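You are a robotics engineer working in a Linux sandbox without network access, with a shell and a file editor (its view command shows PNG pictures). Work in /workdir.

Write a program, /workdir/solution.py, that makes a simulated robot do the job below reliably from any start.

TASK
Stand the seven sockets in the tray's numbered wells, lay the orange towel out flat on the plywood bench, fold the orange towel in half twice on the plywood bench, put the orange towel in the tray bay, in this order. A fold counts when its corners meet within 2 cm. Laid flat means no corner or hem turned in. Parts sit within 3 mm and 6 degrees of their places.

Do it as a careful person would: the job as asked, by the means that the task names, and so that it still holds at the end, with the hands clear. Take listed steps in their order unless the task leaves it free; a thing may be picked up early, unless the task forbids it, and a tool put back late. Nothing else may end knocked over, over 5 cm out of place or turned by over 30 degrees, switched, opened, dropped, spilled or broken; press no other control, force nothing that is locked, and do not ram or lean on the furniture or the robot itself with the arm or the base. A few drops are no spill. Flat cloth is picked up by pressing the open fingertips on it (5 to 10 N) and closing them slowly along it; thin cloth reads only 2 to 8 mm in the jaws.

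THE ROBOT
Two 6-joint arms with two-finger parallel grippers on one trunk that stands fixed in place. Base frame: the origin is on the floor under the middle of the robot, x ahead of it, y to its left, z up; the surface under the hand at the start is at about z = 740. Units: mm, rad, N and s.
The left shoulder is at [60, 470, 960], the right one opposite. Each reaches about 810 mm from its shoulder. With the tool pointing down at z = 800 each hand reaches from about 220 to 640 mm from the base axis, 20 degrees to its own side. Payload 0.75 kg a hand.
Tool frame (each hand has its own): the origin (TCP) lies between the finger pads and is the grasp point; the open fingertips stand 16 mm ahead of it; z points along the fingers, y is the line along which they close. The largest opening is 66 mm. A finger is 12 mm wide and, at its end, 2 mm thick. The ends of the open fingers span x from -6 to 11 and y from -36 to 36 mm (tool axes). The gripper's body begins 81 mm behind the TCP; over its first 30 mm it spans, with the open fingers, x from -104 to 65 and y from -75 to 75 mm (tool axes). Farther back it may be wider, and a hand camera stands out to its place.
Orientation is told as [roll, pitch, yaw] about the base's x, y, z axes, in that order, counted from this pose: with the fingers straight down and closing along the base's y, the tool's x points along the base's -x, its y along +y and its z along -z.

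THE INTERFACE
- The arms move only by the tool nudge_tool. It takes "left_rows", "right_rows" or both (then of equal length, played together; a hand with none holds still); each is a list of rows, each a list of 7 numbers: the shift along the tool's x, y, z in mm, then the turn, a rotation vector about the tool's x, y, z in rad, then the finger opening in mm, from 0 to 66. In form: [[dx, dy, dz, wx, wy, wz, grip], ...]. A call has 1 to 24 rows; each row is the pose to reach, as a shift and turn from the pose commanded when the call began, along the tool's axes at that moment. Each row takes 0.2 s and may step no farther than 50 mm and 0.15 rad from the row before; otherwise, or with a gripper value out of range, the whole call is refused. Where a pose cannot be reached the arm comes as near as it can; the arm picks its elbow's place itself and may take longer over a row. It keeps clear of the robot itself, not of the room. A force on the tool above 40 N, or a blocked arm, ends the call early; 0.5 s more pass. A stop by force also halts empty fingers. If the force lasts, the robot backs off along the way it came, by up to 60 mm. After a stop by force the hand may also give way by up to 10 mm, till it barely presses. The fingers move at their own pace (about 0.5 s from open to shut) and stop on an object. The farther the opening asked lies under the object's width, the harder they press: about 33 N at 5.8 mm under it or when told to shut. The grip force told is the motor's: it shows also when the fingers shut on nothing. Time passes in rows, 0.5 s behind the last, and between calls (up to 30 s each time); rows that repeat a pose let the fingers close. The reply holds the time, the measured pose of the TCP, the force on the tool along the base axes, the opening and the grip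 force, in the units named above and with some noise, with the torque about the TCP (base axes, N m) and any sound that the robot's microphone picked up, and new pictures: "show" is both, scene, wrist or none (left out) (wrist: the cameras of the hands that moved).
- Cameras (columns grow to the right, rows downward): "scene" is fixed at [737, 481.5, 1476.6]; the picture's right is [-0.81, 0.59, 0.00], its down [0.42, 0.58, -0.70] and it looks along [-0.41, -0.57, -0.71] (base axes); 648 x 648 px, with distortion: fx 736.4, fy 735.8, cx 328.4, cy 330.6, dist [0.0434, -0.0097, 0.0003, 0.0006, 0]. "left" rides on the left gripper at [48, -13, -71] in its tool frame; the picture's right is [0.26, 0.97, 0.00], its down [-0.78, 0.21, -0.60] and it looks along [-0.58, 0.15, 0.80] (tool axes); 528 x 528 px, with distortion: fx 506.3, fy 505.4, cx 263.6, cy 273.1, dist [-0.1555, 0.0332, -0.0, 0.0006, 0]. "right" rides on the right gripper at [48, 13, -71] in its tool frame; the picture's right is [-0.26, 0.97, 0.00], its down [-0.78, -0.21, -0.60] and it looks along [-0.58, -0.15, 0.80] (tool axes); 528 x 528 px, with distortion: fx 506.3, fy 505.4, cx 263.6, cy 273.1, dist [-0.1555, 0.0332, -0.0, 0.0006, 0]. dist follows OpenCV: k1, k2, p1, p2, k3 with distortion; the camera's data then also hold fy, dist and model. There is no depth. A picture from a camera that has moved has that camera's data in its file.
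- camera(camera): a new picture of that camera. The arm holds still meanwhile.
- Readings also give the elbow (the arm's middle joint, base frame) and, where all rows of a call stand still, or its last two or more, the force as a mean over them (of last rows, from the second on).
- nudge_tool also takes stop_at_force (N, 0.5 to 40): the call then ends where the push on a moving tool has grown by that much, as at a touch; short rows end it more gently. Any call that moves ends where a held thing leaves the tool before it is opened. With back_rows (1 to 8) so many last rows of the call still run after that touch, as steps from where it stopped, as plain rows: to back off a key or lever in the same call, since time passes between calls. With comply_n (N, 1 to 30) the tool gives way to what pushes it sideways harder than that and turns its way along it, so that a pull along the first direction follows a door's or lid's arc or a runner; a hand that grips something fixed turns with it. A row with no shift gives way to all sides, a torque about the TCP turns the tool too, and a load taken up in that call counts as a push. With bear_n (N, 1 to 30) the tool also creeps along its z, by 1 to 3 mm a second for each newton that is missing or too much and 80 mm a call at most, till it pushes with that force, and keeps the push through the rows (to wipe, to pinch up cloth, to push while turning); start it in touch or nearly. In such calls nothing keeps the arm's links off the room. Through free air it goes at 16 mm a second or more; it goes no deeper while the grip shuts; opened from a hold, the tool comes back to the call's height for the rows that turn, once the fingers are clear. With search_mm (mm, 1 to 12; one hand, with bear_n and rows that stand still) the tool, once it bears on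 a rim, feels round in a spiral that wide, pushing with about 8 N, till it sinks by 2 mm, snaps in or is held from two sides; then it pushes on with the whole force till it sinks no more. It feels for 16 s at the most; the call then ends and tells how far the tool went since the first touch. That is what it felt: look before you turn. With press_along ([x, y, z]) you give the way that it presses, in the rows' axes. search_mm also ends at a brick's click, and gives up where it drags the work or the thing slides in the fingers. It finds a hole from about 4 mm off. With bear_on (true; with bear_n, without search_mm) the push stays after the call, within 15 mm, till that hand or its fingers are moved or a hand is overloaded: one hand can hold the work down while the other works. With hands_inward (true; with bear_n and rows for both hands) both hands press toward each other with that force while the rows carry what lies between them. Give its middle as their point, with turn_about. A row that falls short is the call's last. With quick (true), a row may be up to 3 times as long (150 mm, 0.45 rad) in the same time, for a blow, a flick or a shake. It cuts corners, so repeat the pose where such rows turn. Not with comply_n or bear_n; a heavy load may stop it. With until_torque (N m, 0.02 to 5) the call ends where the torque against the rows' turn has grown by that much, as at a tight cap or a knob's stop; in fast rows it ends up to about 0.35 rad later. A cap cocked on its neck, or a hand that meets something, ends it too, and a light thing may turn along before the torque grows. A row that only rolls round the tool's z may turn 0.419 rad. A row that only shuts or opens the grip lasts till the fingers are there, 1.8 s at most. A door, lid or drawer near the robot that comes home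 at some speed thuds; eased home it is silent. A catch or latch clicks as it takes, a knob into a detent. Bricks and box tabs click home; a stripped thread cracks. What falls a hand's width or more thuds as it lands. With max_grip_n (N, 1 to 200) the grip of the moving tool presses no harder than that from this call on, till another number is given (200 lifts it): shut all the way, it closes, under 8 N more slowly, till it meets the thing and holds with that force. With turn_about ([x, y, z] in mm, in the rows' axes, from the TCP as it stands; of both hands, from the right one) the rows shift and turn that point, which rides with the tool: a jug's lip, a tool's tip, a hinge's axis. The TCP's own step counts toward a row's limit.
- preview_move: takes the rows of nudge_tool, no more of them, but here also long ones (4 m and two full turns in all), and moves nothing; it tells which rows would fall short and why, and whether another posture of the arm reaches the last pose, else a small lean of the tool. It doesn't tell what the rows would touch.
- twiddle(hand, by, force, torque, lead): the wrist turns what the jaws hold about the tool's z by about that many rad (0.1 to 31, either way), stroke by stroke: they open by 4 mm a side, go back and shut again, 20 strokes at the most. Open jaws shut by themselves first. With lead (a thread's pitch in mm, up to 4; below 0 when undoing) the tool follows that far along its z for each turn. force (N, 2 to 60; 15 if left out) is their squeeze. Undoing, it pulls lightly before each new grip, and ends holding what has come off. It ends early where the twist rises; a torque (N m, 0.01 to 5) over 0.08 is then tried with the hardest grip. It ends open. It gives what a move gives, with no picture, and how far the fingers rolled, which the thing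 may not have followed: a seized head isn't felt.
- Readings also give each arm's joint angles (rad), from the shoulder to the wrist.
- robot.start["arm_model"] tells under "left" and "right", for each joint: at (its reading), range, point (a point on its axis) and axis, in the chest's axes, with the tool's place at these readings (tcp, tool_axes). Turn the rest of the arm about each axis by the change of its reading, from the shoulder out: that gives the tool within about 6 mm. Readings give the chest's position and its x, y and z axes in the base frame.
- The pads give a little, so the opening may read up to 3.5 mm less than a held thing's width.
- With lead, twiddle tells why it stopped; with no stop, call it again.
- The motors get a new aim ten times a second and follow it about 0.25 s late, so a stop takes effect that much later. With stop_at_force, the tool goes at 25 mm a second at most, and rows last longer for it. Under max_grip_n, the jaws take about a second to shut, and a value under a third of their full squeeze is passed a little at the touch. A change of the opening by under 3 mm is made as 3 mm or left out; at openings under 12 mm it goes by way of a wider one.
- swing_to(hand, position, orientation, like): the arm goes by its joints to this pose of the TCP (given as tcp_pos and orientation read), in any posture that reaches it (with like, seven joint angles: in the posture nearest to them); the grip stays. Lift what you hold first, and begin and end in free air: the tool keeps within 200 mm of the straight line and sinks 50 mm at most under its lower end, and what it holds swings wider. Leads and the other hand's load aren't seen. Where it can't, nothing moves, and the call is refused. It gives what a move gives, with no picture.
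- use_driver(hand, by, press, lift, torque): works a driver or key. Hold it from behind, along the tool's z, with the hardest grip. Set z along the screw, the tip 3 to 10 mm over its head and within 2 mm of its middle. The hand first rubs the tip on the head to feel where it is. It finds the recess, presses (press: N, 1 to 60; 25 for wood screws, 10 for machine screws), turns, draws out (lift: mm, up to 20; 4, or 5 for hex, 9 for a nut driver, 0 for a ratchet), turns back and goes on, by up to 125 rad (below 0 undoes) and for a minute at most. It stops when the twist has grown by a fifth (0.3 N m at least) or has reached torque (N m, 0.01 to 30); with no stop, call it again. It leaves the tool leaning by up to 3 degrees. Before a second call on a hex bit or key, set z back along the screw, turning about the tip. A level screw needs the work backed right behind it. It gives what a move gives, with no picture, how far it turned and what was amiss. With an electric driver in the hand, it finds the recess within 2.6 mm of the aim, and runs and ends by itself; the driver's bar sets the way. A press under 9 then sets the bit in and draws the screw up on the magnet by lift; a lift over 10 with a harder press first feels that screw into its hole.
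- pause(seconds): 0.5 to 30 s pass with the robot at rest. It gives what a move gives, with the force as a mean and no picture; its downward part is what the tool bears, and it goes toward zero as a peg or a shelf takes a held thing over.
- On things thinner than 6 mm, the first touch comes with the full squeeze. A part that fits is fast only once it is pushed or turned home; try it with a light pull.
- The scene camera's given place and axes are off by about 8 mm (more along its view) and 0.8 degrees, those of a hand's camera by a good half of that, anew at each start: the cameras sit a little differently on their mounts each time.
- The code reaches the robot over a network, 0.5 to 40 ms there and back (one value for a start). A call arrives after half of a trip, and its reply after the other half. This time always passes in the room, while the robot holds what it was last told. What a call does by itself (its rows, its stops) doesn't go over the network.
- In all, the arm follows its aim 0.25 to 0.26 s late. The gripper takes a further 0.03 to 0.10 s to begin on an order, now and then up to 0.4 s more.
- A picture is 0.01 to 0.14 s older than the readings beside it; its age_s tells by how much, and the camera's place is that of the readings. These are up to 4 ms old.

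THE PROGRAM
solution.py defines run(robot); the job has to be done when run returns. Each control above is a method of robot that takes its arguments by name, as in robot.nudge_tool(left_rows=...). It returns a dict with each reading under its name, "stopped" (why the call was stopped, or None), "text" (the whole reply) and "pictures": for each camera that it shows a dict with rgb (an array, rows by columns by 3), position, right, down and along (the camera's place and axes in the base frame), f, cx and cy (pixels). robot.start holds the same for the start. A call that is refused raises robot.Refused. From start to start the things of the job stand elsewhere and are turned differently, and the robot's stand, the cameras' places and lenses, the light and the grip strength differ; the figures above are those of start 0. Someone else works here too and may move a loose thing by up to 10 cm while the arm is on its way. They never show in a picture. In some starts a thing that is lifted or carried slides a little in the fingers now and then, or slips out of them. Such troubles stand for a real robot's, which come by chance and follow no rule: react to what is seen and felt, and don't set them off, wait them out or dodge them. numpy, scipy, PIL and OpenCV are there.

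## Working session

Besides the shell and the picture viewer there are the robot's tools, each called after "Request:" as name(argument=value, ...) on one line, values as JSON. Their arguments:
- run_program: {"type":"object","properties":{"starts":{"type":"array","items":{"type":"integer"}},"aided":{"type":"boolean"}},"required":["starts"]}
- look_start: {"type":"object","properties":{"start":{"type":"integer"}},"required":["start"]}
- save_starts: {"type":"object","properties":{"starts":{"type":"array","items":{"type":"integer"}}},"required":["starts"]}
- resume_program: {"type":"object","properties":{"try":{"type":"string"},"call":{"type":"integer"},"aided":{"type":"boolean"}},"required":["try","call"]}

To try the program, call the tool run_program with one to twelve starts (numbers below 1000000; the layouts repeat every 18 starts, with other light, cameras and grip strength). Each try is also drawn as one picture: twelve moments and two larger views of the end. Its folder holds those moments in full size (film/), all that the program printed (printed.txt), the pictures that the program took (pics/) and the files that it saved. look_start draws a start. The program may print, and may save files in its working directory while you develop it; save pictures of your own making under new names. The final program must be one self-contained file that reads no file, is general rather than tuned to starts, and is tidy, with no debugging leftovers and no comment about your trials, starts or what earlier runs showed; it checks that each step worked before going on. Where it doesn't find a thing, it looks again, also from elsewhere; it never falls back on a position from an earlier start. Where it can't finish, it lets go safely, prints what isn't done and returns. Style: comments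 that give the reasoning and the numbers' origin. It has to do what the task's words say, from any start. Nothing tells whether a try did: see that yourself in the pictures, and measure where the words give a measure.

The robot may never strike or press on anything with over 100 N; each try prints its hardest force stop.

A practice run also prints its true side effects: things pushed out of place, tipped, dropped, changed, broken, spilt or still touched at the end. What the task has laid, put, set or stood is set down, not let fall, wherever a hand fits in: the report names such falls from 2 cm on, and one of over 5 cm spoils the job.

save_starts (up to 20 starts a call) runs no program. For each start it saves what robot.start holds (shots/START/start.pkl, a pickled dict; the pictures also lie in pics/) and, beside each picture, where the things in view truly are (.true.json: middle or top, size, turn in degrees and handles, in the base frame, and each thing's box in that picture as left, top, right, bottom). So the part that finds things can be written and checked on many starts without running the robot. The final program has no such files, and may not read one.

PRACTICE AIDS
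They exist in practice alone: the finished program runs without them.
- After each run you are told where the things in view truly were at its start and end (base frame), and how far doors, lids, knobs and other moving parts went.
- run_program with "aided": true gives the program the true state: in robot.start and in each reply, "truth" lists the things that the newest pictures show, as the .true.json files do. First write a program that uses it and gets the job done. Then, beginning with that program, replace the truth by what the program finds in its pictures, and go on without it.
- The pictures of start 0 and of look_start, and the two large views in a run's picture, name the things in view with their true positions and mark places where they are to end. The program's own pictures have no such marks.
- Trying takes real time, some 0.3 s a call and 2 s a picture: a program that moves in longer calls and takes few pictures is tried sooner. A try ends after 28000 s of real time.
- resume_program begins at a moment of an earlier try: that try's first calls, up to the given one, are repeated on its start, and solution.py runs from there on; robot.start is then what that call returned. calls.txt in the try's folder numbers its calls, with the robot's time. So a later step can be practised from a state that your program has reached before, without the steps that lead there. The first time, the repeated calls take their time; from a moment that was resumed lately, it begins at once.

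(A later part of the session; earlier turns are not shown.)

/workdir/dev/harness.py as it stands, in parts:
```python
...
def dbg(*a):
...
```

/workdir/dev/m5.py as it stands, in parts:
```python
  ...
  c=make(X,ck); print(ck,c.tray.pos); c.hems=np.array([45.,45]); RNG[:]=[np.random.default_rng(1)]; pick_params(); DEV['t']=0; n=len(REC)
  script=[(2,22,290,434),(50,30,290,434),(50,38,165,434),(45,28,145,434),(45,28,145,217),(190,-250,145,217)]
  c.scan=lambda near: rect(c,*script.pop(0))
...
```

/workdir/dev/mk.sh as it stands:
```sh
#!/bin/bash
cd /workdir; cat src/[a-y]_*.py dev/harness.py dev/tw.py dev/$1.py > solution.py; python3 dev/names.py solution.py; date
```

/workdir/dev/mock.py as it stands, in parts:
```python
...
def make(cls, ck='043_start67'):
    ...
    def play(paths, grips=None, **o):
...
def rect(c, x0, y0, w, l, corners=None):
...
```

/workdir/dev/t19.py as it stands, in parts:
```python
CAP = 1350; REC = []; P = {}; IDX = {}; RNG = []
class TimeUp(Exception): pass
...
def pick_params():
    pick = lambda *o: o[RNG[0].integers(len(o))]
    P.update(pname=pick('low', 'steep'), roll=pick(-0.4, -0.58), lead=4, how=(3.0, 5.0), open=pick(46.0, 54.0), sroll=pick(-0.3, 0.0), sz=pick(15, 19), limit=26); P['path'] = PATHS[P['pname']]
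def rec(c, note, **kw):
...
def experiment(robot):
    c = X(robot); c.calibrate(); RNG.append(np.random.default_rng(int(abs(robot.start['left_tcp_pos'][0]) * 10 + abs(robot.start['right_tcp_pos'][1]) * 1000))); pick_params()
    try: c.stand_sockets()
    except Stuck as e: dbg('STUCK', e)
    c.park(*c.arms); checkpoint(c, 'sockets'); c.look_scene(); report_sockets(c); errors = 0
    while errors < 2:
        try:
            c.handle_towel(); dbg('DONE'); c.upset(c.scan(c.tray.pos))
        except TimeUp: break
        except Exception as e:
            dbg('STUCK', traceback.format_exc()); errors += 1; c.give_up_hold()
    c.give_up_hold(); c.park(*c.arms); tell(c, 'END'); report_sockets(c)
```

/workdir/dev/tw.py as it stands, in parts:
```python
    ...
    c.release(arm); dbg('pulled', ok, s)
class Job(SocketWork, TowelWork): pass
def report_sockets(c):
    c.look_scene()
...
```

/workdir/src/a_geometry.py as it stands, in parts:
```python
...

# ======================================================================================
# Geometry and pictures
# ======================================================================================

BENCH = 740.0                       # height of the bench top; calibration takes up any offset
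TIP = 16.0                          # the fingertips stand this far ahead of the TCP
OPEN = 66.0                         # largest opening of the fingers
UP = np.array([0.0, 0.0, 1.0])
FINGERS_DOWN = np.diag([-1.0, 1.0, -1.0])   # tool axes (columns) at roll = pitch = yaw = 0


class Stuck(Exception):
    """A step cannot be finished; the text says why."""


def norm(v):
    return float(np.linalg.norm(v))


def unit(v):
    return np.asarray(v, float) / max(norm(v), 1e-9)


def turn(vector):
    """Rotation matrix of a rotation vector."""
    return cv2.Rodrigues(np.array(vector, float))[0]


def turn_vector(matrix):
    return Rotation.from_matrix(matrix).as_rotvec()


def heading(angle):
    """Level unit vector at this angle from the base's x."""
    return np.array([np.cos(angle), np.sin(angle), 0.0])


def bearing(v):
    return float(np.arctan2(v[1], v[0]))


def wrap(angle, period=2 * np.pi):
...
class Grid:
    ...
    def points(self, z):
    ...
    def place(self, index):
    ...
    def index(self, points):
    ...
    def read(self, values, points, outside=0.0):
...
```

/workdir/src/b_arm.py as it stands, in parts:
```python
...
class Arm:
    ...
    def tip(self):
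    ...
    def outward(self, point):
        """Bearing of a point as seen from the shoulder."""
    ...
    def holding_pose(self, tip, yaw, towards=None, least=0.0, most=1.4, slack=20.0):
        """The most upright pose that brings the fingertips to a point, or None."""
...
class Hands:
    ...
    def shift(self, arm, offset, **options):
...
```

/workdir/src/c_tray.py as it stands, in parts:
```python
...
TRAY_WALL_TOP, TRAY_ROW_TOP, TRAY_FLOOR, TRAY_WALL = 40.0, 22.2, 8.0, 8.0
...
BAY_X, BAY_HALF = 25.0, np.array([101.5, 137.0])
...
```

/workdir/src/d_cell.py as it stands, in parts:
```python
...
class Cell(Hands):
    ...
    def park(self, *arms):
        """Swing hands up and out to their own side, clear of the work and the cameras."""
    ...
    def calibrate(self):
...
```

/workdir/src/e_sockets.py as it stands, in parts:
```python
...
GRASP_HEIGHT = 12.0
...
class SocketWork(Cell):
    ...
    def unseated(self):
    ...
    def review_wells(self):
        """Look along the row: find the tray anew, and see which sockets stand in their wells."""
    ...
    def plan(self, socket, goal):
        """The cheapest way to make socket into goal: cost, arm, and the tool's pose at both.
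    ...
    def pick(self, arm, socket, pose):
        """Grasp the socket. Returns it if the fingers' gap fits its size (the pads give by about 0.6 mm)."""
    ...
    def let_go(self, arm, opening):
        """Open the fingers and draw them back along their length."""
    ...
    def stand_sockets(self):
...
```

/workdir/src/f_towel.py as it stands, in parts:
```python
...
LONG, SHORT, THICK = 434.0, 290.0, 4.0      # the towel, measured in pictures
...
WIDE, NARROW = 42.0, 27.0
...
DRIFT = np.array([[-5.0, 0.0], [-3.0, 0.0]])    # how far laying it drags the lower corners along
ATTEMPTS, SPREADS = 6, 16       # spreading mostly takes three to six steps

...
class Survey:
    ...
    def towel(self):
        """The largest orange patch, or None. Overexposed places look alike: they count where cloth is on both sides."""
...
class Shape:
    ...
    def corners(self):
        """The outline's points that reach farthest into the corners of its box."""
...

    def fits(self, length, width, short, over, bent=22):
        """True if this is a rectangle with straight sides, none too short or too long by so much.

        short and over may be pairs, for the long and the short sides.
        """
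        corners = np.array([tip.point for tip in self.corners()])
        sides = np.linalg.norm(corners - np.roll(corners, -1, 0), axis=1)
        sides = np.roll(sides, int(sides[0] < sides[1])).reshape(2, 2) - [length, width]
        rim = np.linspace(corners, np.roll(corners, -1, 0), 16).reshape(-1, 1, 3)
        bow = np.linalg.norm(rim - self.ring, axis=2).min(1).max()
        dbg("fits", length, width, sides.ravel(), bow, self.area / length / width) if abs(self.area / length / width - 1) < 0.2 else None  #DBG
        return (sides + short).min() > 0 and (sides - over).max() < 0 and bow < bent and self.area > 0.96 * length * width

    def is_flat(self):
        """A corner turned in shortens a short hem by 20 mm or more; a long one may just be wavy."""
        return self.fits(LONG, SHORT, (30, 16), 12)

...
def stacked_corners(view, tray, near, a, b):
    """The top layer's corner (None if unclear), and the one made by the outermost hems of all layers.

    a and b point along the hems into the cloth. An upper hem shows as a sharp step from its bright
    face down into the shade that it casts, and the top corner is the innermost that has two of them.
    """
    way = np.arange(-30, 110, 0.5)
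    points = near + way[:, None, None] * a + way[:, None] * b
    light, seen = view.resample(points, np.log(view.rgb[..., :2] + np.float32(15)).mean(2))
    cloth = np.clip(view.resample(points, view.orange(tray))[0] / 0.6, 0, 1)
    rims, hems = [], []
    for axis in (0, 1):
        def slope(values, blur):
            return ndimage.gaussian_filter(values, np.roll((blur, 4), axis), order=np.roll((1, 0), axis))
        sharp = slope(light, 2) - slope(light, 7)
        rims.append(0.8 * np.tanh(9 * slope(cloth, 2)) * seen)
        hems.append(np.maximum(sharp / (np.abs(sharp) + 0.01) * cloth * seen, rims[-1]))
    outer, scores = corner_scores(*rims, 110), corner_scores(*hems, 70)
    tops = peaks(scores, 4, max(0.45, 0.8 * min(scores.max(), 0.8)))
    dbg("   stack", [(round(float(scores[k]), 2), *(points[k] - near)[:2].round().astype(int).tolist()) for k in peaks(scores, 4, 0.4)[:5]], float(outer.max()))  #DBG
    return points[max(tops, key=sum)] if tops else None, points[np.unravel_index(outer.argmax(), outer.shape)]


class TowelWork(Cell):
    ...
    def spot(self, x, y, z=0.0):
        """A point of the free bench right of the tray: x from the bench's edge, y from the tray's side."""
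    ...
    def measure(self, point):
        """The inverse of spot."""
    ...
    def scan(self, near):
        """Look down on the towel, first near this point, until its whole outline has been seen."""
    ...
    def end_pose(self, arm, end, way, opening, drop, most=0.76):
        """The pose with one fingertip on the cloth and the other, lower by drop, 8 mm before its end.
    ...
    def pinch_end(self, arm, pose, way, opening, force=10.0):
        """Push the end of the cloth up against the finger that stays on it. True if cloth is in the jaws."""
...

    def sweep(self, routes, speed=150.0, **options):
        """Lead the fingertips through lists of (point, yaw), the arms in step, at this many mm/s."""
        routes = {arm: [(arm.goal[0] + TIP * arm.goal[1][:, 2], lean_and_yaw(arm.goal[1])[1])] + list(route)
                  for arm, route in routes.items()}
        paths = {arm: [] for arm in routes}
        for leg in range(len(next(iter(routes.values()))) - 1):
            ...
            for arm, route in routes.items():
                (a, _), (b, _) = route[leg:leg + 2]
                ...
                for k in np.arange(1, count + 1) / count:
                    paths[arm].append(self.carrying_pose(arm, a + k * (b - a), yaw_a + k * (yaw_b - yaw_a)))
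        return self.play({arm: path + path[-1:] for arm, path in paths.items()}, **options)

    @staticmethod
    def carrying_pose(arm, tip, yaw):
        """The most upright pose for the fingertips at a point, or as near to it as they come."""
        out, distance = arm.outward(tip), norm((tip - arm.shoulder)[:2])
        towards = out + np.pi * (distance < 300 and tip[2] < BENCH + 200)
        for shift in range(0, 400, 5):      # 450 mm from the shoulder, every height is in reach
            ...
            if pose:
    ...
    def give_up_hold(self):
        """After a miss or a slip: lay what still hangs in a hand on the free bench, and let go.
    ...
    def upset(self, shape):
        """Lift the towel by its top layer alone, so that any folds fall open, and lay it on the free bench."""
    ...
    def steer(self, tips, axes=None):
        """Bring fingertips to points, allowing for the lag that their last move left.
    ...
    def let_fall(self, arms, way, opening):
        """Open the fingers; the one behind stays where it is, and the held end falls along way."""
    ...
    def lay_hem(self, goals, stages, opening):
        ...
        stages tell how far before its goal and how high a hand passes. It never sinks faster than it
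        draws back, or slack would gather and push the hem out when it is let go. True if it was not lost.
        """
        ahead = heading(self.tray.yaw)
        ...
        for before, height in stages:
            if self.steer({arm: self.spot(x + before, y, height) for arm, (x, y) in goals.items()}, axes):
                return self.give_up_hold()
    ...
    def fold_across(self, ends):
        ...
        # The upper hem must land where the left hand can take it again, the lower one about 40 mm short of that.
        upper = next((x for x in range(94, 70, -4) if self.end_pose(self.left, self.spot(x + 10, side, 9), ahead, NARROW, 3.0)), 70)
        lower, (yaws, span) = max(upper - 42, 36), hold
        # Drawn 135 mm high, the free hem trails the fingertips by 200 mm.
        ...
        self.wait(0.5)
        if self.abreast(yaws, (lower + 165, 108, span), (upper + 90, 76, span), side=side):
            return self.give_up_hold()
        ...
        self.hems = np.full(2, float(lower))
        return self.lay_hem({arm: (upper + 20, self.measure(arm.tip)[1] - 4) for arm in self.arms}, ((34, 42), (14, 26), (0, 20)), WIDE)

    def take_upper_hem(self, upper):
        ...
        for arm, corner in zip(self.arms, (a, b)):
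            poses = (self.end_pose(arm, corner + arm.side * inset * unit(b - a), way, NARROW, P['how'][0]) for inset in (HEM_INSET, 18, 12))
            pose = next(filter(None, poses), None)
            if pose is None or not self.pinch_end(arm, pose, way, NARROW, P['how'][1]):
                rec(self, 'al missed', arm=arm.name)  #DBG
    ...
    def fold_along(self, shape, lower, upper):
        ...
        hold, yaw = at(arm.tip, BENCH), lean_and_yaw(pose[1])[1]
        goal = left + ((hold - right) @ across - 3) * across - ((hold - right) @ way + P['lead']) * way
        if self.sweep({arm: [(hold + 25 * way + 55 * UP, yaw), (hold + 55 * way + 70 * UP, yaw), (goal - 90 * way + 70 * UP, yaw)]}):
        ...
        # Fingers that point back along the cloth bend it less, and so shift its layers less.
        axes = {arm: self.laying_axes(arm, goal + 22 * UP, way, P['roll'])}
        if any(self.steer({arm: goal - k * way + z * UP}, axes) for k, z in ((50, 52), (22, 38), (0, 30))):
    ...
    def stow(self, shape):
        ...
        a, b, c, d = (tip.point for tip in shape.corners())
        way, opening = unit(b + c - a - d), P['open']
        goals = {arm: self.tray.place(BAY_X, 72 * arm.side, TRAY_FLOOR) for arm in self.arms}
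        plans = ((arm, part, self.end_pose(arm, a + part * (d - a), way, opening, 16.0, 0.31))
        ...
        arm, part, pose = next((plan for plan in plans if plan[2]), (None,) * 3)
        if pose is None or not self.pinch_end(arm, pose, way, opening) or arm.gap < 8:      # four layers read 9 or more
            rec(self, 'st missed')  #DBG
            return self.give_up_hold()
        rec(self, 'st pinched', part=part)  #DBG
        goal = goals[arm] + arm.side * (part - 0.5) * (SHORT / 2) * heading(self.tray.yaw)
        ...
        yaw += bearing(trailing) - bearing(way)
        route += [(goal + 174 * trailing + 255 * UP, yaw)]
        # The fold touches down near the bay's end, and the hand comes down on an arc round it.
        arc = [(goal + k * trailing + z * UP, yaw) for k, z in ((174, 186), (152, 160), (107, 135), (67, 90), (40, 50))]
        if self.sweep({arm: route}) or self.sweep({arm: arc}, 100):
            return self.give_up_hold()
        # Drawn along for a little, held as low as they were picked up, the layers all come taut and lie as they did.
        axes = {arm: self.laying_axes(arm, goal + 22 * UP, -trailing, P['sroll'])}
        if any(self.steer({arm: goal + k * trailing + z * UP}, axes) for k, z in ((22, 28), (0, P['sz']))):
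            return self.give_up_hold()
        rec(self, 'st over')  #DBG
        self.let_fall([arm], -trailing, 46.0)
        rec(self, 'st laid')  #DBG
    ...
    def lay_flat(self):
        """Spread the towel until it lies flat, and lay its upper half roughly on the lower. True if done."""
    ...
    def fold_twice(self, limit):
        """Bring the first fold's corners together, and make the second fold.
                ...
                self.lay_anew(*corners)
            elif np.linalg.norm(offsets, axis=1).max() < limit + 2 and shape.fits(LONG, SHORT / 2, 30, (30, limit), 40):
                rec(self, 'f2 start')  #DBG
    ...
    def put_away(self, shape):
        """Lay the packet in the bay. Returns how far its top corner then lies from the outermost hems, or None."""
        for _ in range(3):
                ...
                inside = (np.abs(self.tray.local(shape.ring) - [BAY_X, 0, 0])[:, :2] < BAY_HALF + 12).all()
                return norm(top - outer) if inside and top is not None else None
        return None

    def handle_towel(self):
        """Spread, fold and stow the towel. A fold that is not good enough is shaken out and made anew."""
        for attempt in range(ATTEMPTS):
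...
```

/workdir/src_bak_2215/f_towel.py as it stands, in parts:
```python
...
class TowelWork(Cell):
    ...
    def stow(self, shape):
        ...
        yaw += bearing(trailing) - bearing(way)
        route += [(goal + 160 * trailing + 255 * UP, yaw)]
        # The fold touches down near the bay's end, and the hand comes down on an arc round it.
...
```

```bash
cd /workdir; python3 - <<'E'
p='src/f_towel.py'; s=open(p).read()
def rep(a,b,n=1):
    global s
    assert s.count(a)>=1,a
    s=s.replace(a,b)
rep("def fits(self, length, width, short, over, bent=22):","def fits(self, length, width, short, over, bent=22, filled=0.88):")
rep("self.area > 0.96 * length * width","self.area > filled * length * width")
rep("return self.fits(LONG, SHORT, (30, 16), 12)","return self.fits(LONG, SHORT, (30, 16), 12, filled=0.96)")
rep("""    return points[max(tops, key=sum)] if tops else None, points[np.unravel_index(outer.argmax(), outer.shape)]
""","""    outer = points[np.unravel_index(outer[:110, :110].argmax(), (110, 110))]     # within 25 mm of the outline's corner
    return points[max(tops, key=sum)] if tops else None, outer
""")
# sweep with a preferred lean
rep('''    def sweep(self, routes, speed=150.0, **options):
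        """Lead the fingertips through lists of (point, yaw), the arms in step, at this many mm/s."""''',
'''    def sweep(self, routes, speed=150.0, towards=None):
        """Lead the fingertips through lists of (point, yaw), the arms in step, at this many mm/s."""''')
rep("yaw_a + k * (yaw_b - yaw_a)))\n        return self.play({arm: path + path[-1:] for arm, path in paths.items()}, **options)",
    "yaw_a + k * (yaw_b - yaw_a), towards))\n        return self.play({arm: path + path[-1:] for arm, path in paths.items()})")
rep('''    def carrying_pose(arm, tip, yaw):
        """The most upright pose for the fingertips at a point, or as near to it as they come."""
        out, distance = arm.outward(tip), norm((tip - arm.shoulder)[:2])
''','''    def carrying_pose(arm, tip, yaw, towards=None):
        """The most upright pose for the fingertips at a point, or as near to it as they come.

        It leans away from the shoulder, or as nearly towards a given bearing as reach allows.
        """
        out, distance = arm.outward(tip), norm((tip - arm.shoulder)[:2])
        for part in np.arange(0, 1, 0.1) if towards is not None else ():
            pose = arm.holding_pose(tip, yaw, towards + part * wrap(out - towards), most=1.05, slack=10)
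            if pose:
                return pose
''')
# laying heights
rep("""self.steer({arm: self.spot(x + before, y, height) for arm, (x, y) in goals.items()}, axes):""",
    """self.steer({arm: self.spot(x + before, y, height + 5 * (arm is self.left)) for arm, (x, y) in goals.items()}, axes):""")
rep("""        draws back, or slack would gather and push the hem out when it is let go. True if it was not lost.
""","""        draws back, or slack would gather and push the hem out when it is let go. The left hand, at full
        stretch, may sag by 10 mm, and keeps a little higher. True if the hem was not lost.
""")
rep("(upper + 90, 76, span)","(upper + 98, 80, span)")
rep("(upper + 20, self.measure(arm.tip)[1] - 4) for arm in self.arms}, ((34, 42), (14, 26), (0, 20)), WIDE)",
    "(upper + 28, self.measure(arm.tip)[1] - 4) for arm in self.arms}, ((34, 48), (14, 32), (0, 23)), WIDE)")
rep("((hold - right) @ across - 3) * across - ((hold - right) @ way + P['lead']) * way","((hold - right) @ across - 8) * across - ((hold - right) @ way + 2) * way")
rep("way, P['roll'])","way, -0.5)")
rep("NARROW, P['how'][0])","NARROW, 3.0)"); rep("NARROW, P['how'][1])","NARROW, 5.0)")
# stow
rep("unit(b + c - a - d), P['open']","unit(b + c - a - d), 62.0      # wide, to gather a bottom layer that stops short")
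rep("self.tray.place(BAY_X, 72 * arm.side, TRAY_FLOOR)","self.tray.place(BAY_X, 66 * arm.side, TRAY_FLOOR)")
rep("route += [(goal + 174 * trailing + 255 * UP, yaw)]","route += [(goal + 160 * trailing + 255 * UP, yaw)]")
rep("""        # The fold touches down near the bay's end, and the hand comes down on an arc round it.
        arc = [(goal + k * trailing + z * UP, yaw) for k, z in ((174, 186), (152, 160), (107, 135), (67, 90), (40, 50))]
        if self.sweep({arm: route}) or self.sweep({arm: arc}, 100):""","""        # The fold touches down near the bay's end, and the hand comes down on an arc round it.
        # It leans along the bay, since a lean across it would turn the packet askew.
        arc = [(goal + k * trailing + z * UP, yaw) for k, z in ((160, 230), (160, 182), (143, 157), (104, 130), (67, 88), (40, 50))]
        if self.sweep({arm: route}) or self.sweep({arm: arc}, 100, bearing(trailing)):""")
rep("-trailing, P['sroll'])","-trailing, -0.3)"); rep("(0, P['sz'])","(0, 17)")
rep("self.let_fall([arm], -trailing, 46.0)","self.let_fall([arm], -trailing, 50.0)")
rep('''"""Lay the packet in the bay. Returns how far its top corner then lies from the outermost hems, or None."""''','''"""Lay the packet in the bay. Returns how far apart its corners then lie, or None."""''')
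rep("return norm(top - outer) if inside and top is not None else None","return np.hypot(norm(top - outer), 8) if inside and top is not None else None     # the bottom corner hides some 8 mm inside")
rep("np.linalg.norm(offsets, axis=1).max() < limit + 2 and","np.linalg.norm(offsets, axis=1).max() < limit and")
s=s[:s.index("\n    def handle_towel(self):")]
rep("ATTEMPTS, SPREADS = 6, 16       # spreading mostly takes three to six steps","SPREADS = 16        # spreading mostly takes three to six steps")
open(p,'w').write(s)
open('src/g_job.py','w').write('''

# ======================================================================================
# The job
# ======================================================================================

STEPS = ("stand the sockets in their wells", "lay the towel out flat", "fold the towel twice", "put the towel in the bay")
# How far apart the towel's corners may seem in each attempt at folding it. The task allows 20 mm
# and the pictures are good to about 3; the fewer attempts are left, the less is asked.
LIMITS = (17.5, 17.5, 18.5, 19.5, 21.0, 45.0)


class Job(SocketWork, TowelWork):
    """Does the steps in their order, and keeps a list of those still to do."""

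    def __init__(self, robot):
        super().__init__(robot)
        self.undone = STEPS

    def fold_and_stow(self, limit):
        """One attempt at the towel. Returns the most that its corners lay apart, or None if it is not in the bay."""
        self.undone = STEPS[1:]
        if not self.lay_flat():
            return None
        self.undone = STEPS[2:]
        packet, spread = self.fold_twice(limit) or (None, np.inf)
        dbg('ATTEMPT packet', spread)  #DBG
        if spread > limit:
            return None
        self.undone = STEPS[3:]
        stowed = self.put_away(packet)
        dbg('ATTEMPT bay', stowed)  #DBG
        return stowed and max(spread, stowed)

    def keep_sockets(self):
        """The towel brushes past the tray: see that the sockets still stand, and stand again any that do not."""
        self.review_wells()
        dbg('KEEP', self.unseated())  #DBG
        if self.unseated():
            self.stand_sockets()

    def handle_towel(self):
        """Spread, fold and stow the towel. A fold that is not good enough is shaken out and made anew."""
        for attempt, limit in enumerate(LIMITS):
            if attempt:
                self.upset(self.scan(self.spot(140, 100)))
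                with suppress(Stuck):       # the towel may only hide a socket; the last check tells
                    self.keep_sockets()
            try:
                spread = self.fold_and_stow(limit)
            except Stuck as trouble:
                print(f"Beginning the towel again: {trouble}.")
                spread = self.give_up_hold()
            if spread and spread <= limit:
                return spread
        raise Stuck(f"the towel did not come right in {len(LIMITS)} attempts")

    def work(self):
        self.calibrate()
        self.stand_sockets()
        self.park(*self.arms)
        spread = self.handle_towel()
        self.undone = STEPS[:1]
        self.keep_sockets()
        self.undone = STEPS[2:3]
        if spread > 21:
            raise Stuck(f"the towel is in the bay, but its corners lie about {spread:.0f} mm apart")
        print(f"Done: the sockets stand in their wells, and the towel lies in the bay with its corners within about {spread:.0f} mm.")

    def withdraw(self):
        """Set down whatever a hand still holds, and take the hands clear."""
        for arm in self.arms:
            if arm.grip == 0 and arm.gap > 15:      # a socket: the folded towel reads less
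                self.shift(arm, (BENCH + GRASP_HEIGHT - arm.tip[2]) * UP, step=8, stop_at_force=8)
                self.let_go(arm, arm.gap + 14)
        self.give_up_hold()
        self.park(*self.arms)


def run(robot):
    job = Job(robot)
    try:
        job.work()
    except Exception as trouble:    # whatever it is, the hands still have to let go
        print(f"Not done: {'; '.join(job.undone)} ({trouble}).")
    job.withdraw()
''')
p='src/a_geometry.py'; s=open(p).read(); s="from contextlib import suppress\n\n"+s; open(p,'w').write(s)
p='dev/tw.py'; s=open(p).read(); s=s.replace("class Job(SocketWork, TowelWork): pass\n",""); open(p,'w').write(s)
p='dev/t19.py'; s=open(p).read()
s=s.replace("""P.update(pname=pick('low', 'steep'), roll=pick(-0.4, -0.58), lead=4, how=(3.0, 5.0), open=pick(46.0, 54.0), sroll=pick(-0.3, 0.0), sz=pick(15, 19), limit=26); P""","""P.update(pname=pick('low', 'steep')); P""")
s=s.replace("CAP = 1350;","LIMITS = (26,) * 8; CAP = 1350;").replace("dbg('DONE'); c.upset(c.scan(c.tray.pos))","dbg('DONE'); c.keep_sockets(); c.upset(c.scan(c.tray.pos))")
open(p,'w').write(s)
E
dev/mk.sh t19 && python3 -c "import solution"; cd dev; python3 m5.py; grep -n "def give_up_hold" -A16 ../src/f_towel.py
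```

```text
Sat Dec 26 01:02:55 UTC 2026
047_start115 [503.2  21.6 740. ]
152 [('f1 start', ''), ('f1 drawn', 82), ('hem over', ''), ('hem laid', ''), ('al seen', ''), ('al start', ''), ('al pinched', ''), ('hem over', ''), ('hem laid', ''), ('al seen', ''), ('f2 start', ''), ('f2 pinched', ''), ('f2 over', ''), ('f2 laid', ''), ('packet seen', ''), ('st pinched', 0.42), ('st over', ''), ('st laid', ''), ('bay seen', '')]
    f2 over [[80.0, -522.0, 274.0], [84.0, 66.0, 30.0]] [[0.24, -0.07, -0.97], [-0.0, -0.46, -0.89]]
    st pinched [[80.0, -522.0, 274.0], [106.0, 77.0, 4.0]] [[0.24, -0.07, -0.97], [0.0, -0.26, -0.97]]
    st over [[80.0, -522.0, 274.0], [287.0, -79.0, 25.0]] [[0.24, -0.07, -0.97], [0.09, 0.29, -0.95]]
047_start105 [503.2  66.3 740. ]
153 [('f1 start', ''), ('f1 drawn', 94), ('hem over', ''), ('hem laid', ''), ('al seen', ''), ('al start', ''), ('al pinched', ''), ('hem over', ''), ('hem laid', ''), ('al seen', ''), ('f2 start', ''), ('f2 pinched', ''), ('f2 over', ''), ('f2 laid', ''), ('packet seen', ''), ('st pinched', 0.42), ('st over', ''), ('st laid', ''), ('bay seen', '')]
    f2 over [[78.0, -476.0, 274.0], [84.0, 66.0, 30.0]] [[0.24, -0.07, -0.97], [-0.01, -0.46, -0.89]]
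    st pinched [[78.0, -476.0, 274.0], [106.0, 77.0, 4.0]] [[0.24, -0.07, -0.97], [-0.0, -0.26, -0.97]]
    st over [[78.0, -476.0, 274.0], [287.0, -79.0, 25.0]] [[0.24, -0.07, -0.97], [0.27, 0.28, -0.92]]
047_start101 [552.2 125.3 740. ]
   unreachable right [ 84.  41. 149.] lift_off
   unreachable right [ 81.  46. 183.] release
   unreachable right [ 81.  46. 200.] lift_off
375:    def give_up_hold(self):
376-        """After a miss or a slip: lay what still hangs in a hand on the free bench, and let go.
377-
378-        It is lifted clear first, since cloth that hangs over the bench's edge would pull the rest down.
379-        """
380-        for arm in self.arms[::-1] * 3:     # a way that was cut short is taken again
381-            if arm.grip == 0 and arm.gap > 1.0 and arm.tip[2] > BENCH + 70:
382-                self.set_grip(self.other(arm), OPEN, 3)
383-                self.park(self.other(arm))
384-                here, middle, end = arm.tip, self.spot(230, 200, 470), self.spot(90, 90, 35)
385-                spin = np.clip(wrap(lean_and_yaw(arm.goal[1])[1] - arm.outward(here)), -2, 2)
386-                self.sweep({arm: [(place, arm.outward(place) + spin) for place in (at((2 * here + middle) / 3, middle[2]), middle, end)]})
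387-        for arm in self.arms:
388-            if arm.grip < OPEN:
389-                self.release(arm)
390-
391-    def trail_pose(self, tip):Traceback (most recent call last):
  File "/workdir/dev/m5.py", line 10, in <module>
    c.handle_towel(); print(round(DEV['t']),[(r['note'],r.get('part') or r.get('upper') if r['note'] in('st pinched','f1 drawn') else '') for r in REC[n:]])
    ~~~~~~~~~~~~~~^^
  File "/workdir/solution.py", line 2333, in handle_towel
    spread = self.fold_and_stow(limit)
  File "/workdir/solution.py", line 2314, in fold_and_stow
    stowed = self.put_away(packet)
  File "/workdir/solution.py", line 2272, in put_away
    shape = self.scan(self.tray.pos if side else self.spot(120, 140))
  File "/workdir/dev/m5.py", line 5, in <lambda>
    c.scan=lambda near: rect(c,*script.pop(0))
                                ~~~~~~~~~~^^^
IndexError: pop from empty list
```

```bash
cd /workdir/dev; cat > m6.py <<'E'
from mock import *
for ck in ('047_start115','048_start121','047_start105','047_start101','047_start91','048_start125','048_start113'):
  c=make(X,ck); print(ck,c.tray.pos)
  for x,y in ((30,20),(45,15),(45,28),(60,20),(60,35),(75,30)):
    sh=rect(c,x,y,148,217); a,b,cc,d=(t.point for t in sh.corners()); way=unit(b+cc-a-d); row=[]
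    for op,drop,most in ((54,16,.31),(62,16,.31),(62,20,.31),(62,20,.45)):
        ok=[p for p in (0.42,0.36,0.3,0.24) if c.end_pose(c.left,a+p*(d-a),way,op,drop,most)]
        okr=[p for p in (0.42,0.36,0.3,0.24) if c.end_pose(c.right,a+p*(d-a),way,op,drop,most)]
        row.append(f"L{ok[:1]} R{okr[:1]}".ljust(17))
    print('  ',x,y,*row)
E
python3 m6.py
```

```text
047_start115 [503.2  21.6 740. ]
   30 20 L[] R[0.42]       L[] R[0.42]       L[] R[0.42]       L[] R[0.42]      
   45 15 L[] R[0.42]       L[] R[0.42]       L[] R[0.42]       L[] R[0.42]      
   45 28 L[] R[0.42]       L[] R[0.42]       L[] R[0.42]       L[] R[0.42]      
   60 20 L[] R[0.3]        L[] R[0.3]        L[] R[0.3]        L[] R[0.3]       
   60 35 L[] R[0.42]       L[] R[0.42]       L[] R[0.42]       L[] R[0.42]      
   75 30 L[] R[0.42]       L[] R[0.42]       L[] R[0.42]       L[] R[0.42]      
048_start121 [502.6  82.4 740. ]
   30 20 L[0.42] R[0.42]   L[] R[0.42]       L[0.42] R[0.42]   L[0.42] R[0.42]  
   45 15 L[0.42] R[0.42]   L[] R[0.42]       L[0.36] R[0.42]   L[0.42] R[0.42]  
   45 28 L[0.24] R[0.42]   L[] R[0.42]       L[] R[0.42]       L[0.3] R[0.42]   
   60 20 L[0.24] R[0.3]    L[] R[0.3]        L[] R[0.3]        L[0.3] R[0.3]    
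   60 35 L[] R[0.42]       L[] R[0.42]       L[] R[0.42]       L[] R[0.42]      
   75 30 L[] R[0.42]       L[] R[0.42]       L[] R[0.42]       L[] R[0.42]      
047_start105 [503.2  66.3 740. ]
   30 20 L[] R[0.42]       L[] R[0.42]       L[] R[0.42]       L[] R[0.42]      
   45 15 L[] R[0.42]       L[] R[0.42]       L[] R[0.42]       L[0.24] R[0.42]  
   45 28 L[] R[0.42]       L[] R[0.42]       L[] R[0.42]       L[] R[0.42]      
   60 20 L[] R[0.3]        L[] R[0.3]        L[] R[0.3]        L[] R[0.3]       
   60 35 L[] R[0.42]       L[] R[0.42]       L[] R[0.42]       L[] R[0.42]      
   75 30 L[] R[0.42]       L[] R[0.42]       L[] R[0.42]       L[] R[0.42]      
047_start101 [552.2 125.3 740. ]
   30 20 L[0.42] R[0.42]   L[0.42] R[0.42]   L[0.42] R[0.42]   L[0.42] R[0.42]  
   45 15 L[0.42] R[0.42]   L[0.36] R[0.42]   L[0.42] R[0.42]   L[0.42] R[0.42]  
   45 28 L[0.42] R[0.42]   L[] R[0.42]       L[0.36] R[0.42]   L[0.42] R[0.42]  
   60 20 L[0.3] R[0.3]     L[] R[0.3]        L[0.3] R[0.3]     L[0.3] R[0.3]    
   60 35 L[0.24] R[0.42]   L[] R[0.42]       L[] R[0.42]       L[0.36] R[0.42]  
   75 30 L[] R[0.42]       L[] R[0.42]       L[] R[0.42]       L[0.3] R[0.42]   
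047_start91 [507.1 220.9 740. ]
   30 20 L[0.42] R[]       L[0.42] R[0.3]    L[0.42] R[]       L[0.42] R[0.3]   
   45 15 L[0.42] R[]       L[0.42] R[]       L[0.42] R[]       L[0.42] R[]      
   45 28 L[0.42] R[]       L[0.42] R[0.36]   L[0.42] R[]       L[0.42] R[0.36]  
   60 20 L[0.3] R[]        L[0.3] R[]        L[0.3] R[]        L[0.3] R[]       
   60 35 L[0.42] R[]       L[0.42] R[0.36]   L[0.42] R[]       L[0.42] R[0.42]  
   75 30 L[0.42] R[]       L[0.42] R[]       L[0.42] R[]       L[0.42] R[]      
048_start125 [560.6 171.3 740. ]
   30 20 L[0.42] R[0.42]   L[0.42] R[0.42]   L[0.42] R[0.42]   L[0.42] R[0.42]  
   45 15 L[0.42] R[0.42]   L[0.42] R[0.42]   L[0.42] R[0.36]   L[0.42] R[0.42]  
   45 28 L[0.42] R[0.42]   L[0.42] R[0.42]   L[0.42] R[0.42]   L[0.42] R[0.42]  
   60 20 L[0.3] R[0.3]     L[0.3] R[0.3]     L[0.3] R[0.3]     L[0.3] R[0.3]    
   60 35 L[0.42] R[0.42]   L[0.42] R[0.42]   L[0.42] R[0.42]   L[0.42] R[0.42]  
   75 30 L[0.42] R[0.36]   L[0.42] R[0.42]   L[0.42] R[0.36]   L[0.42] R[0.42]  
048_start113 [504.3 166.5 740. ]
   30 20 L[0.42] R[0.42]   L[0.42] R[0.42]   L[0.42] R[0.42]   L[0.42] R[0.42]  
   45 15 L[0.42] R[0.42]   L[0.42] R[0.42]   L[0.42] R[0.42]   L[0.42] R[0.42]  
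   45 28 L[0.42] R[0.42]   L[0.42] R[0.42]   L[0.42] R[0.42]   L[0.42] R[0.42]  
   60 20 L[0.3] R[0.3]     L[0.3] R[0.3]     L[0.3] R[0.3]     L[0.3] R[0.3]    
   60 35 L[0.42] R[0.42]   L[0.42] R[0.42]   L[0.42] R[0.42]   L[0.42] R[0.42]  
   75 30 L[0.42] R[0.42]   L[0.42] R[0.42]   L[0.42] R[0.42]   L[0.42] R[0.42]  
```

```bash
cd /workdir; python3 - <<'E'
p='src/f_towel.py'; s=open(p).read()
def rep(a,b,n=1):
    global s
    assert s.count(a)>=1,a
    s=s.replace(a,b)
old=s[s.index("        way, opening = unit(b + c - a - d), 62.0"):s.index("        if pose is None or not self.pinch_end(arm, pose, way, opening) or arm.gap < 8")]
rep(old,'''        way, goals = unit(b + c - a - d), {arm: self.tray.place(BAY_X, 66 * arm.side, TRAY_FLOOR) for arm in self.arms}
        # Best is a hold near the middle of the end, and wide enough to gather a bottom layer that stops short.
        plans = ((arm, part, opening, self.end_pose(arm, a + part * (d - a), way, opening, 20.0, 0.5))
                 for parts in ((0.42, 0.36), (0.3, 0.24)) for arm in self.arms for part in parts for opening in (62.0, 54.0)
                 if arm.holding_pose(goals[arm], 0, arm.outward(goals[arm]), most=0.5))
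        arm, part, opening, pose = next((plan for plan in plans if plan[3]), (None,) * 4)
''')
rep("rec(self, 'st pinched', part=part)","rec(self, 'st pinched', part=part, opening=opening)")
rep("range(94, 70, -4) if self.end_pose(self.left, self.spot(x + 10, side, 9), ahead, NARROW, 3.0)), 70)","range(86, 70, -4) if self.end_pose(self.left, self.spot(x + 10, side, 9), ahead, NARROW, 3.0)), 70)")
rep("max(upper - 42, 36), hold","max(upper - 43, 35), hold")
open(p,'w').write(s)
E
dev/mk.sh t19 && python3 -c "import solution"; cd dev; sed -i "s/for ck in (.*):/for ck in ('047_start115','047_start105','048_start121','047_start101','047_start91','048_start125'):/; s/(45,28,145,217),/(42,24,145,217),/" m5.py; python3 m5.py | cut -c1-150
```

```text
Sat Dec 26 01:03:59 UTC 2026
047_start115 [503.2  21.6 740. ]
152 [('f1 start', ''), ('f1 drawn', 82), ('hem over', ''), ('hem laid', ''), ('al seen', ''), ('al start', ''), ('al pinched', ''), ('hem over', ''), 
    f2 over [[80.0, -522.0, 274.0], [84.0, 66.0, 30.0]] [[0.24, -0.07, -0.97], [-0.0, -0.46, -0.89]]
    st pinched [[80.0, -522.0, 274.0], [103.0, 72.0, 4.0]] [[0.24, -0.07, -0.97], [0.0, -0.32, -0.95]]
    st over [[80.0, -522.0, 274.0], [287.0, -79.0, 25.0]] [[0.24, -0.07, -0.97], [0.09, 0.29, -0.95]]
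047_start105 [503.2  66.3 740. ]
155 [('f1 start', ''), ('f1 drawn', 86), ('hem over', ''), ('hem laid', ''), ('al seen', ''), ('al start', ''), ('al pinched', ''), ('hem over', ''), 
    f2 over [[78.0, -476.0, 274.0], [84.0, 66.0, 30.0]] [[0.24, -0.07, -0.97], [-0.01, -0.46, -0.89]]
    st pinched [[103.0, 64.0, 7.0], [84.0, 322.0, 274.0]] [[0.43, -0.33, -0.84], [0.24, 0.07, -0.97]]
    st over [[263.0, -211.0, 25.0], [84.0, 322.0, 274.0]] [[-0.0, -0.3, -0.96], [0.24, 0.07, -0.97]]
048_start121 [502.6  82.4 740. ]
155 [('f1 start', ''), ('f1 drawn', 86), ('hem over', ''), ('hem laid', ''), ('al seen', ''), ('al start', ''), ('al pinched', ''), ('hem over', ''), 
    f2 over [[76.0, -458.0, 274.0], [84.0, 66.0, 30.0]] [[0.24, -0.07, -0.97], [-0.01, -0.46, -0.89]]
    st pinched [[103.0, 72.0, 6.0], [90.0, 339.0, 274.0]] [[0.43, -0.29, -0.85], [0.24, 0.07, -0.97]]
    st over [[263.0, -211.0, 25.0], [90.0, 339.0, 274.0]] [[-0.01, -0.3, -0.96], [0.24, 0.07, -0.97]]
047_start101 [552.2 125.3 740. ]
   unreachable right [ 84.  41. 150.] park
153 [('f1 start', ''), ('f1 drawn', 86), ('hem over', ''), ('hem laid', ''), ('al seen', ''), ('al start', ''), ('al pinched', ''), ('hem over', ''), 
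    f2 over [[33.0, -420.0, 274.0], [85.0, 66.0, 30.0]] [[0.24, -0.07, -0.97], [0.03, -0.46, -0.89]]
    st pinched [[103.0, 72.0, 6.0], [28.0, 378.0, 274.0]] [[0.27, -0.3, -0.91], [0.24, 0.07, -0.97]]
    st over [[263.0, -211.0, 25.0], [28.0, 378.0, 274.0]] [[0.0, -0.3, -0.96], [0.24, 0.07, -0.97]]
047_start91 [507.1 220.9 740. ]
   unreachable right [75. 46. 42.] let_fall
152 [('f1 start', ''), ('f1 drawn', 86), ('hem over', ''), ('hem laid', ''), ('al seen', ''), ('al start', ''), ('al pinched', ''), ('hem over', ''), 
    f2 over [[74.0, -320.0, 274.0], [84.0, 67.0, 30.0]] [[0.24, -0.07, -0.97], [0.58, -0.34, -0.74]]
    st pinched [[103.0, 72.0, 4.0], [86.0, 477.0, 274.0]] [[0.03, -0.32, -0.95], [0.24, 0.07, -0.97]]
    st over [[263.0, -211.0, 25.0], [86.0, 477.0, 274.0]] [[-0.0, -0.3, -0.96], [0.24, 0.07, -0.97]]
048_start125 [560.6 171.3 740. ]
   unreachable right [318. 296. 150.] park
   unreachable right [78. 41. 43.] let_fall
152 [('f1 start', ''), ('f1 drawn', 86), ('hem over', ''), ('hem laid', ''), ('al seen', ''), ('al start', ''), ('al pinched', ''), ('hem over', ''), 
    f2 over [[20.0, -370.0, 274.0], [84.0, 66.0, 30.0]] [[0.24, -0.07, -0.97], [0.4, -0.43, -0.81]]
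    st pinched [[103.0, 72.0, 4.0], [30.0, 428.0, 274.0]] [[0.03, -0.32, -0.95], [0.24, 0.07, -0.97]]
    st over [[263.0, -211.0, 25.0], [30.0, 428.0, 274.0]] [[-0.0, -0.3, -0.96], [0.24, 0.07, -0.97]]
```

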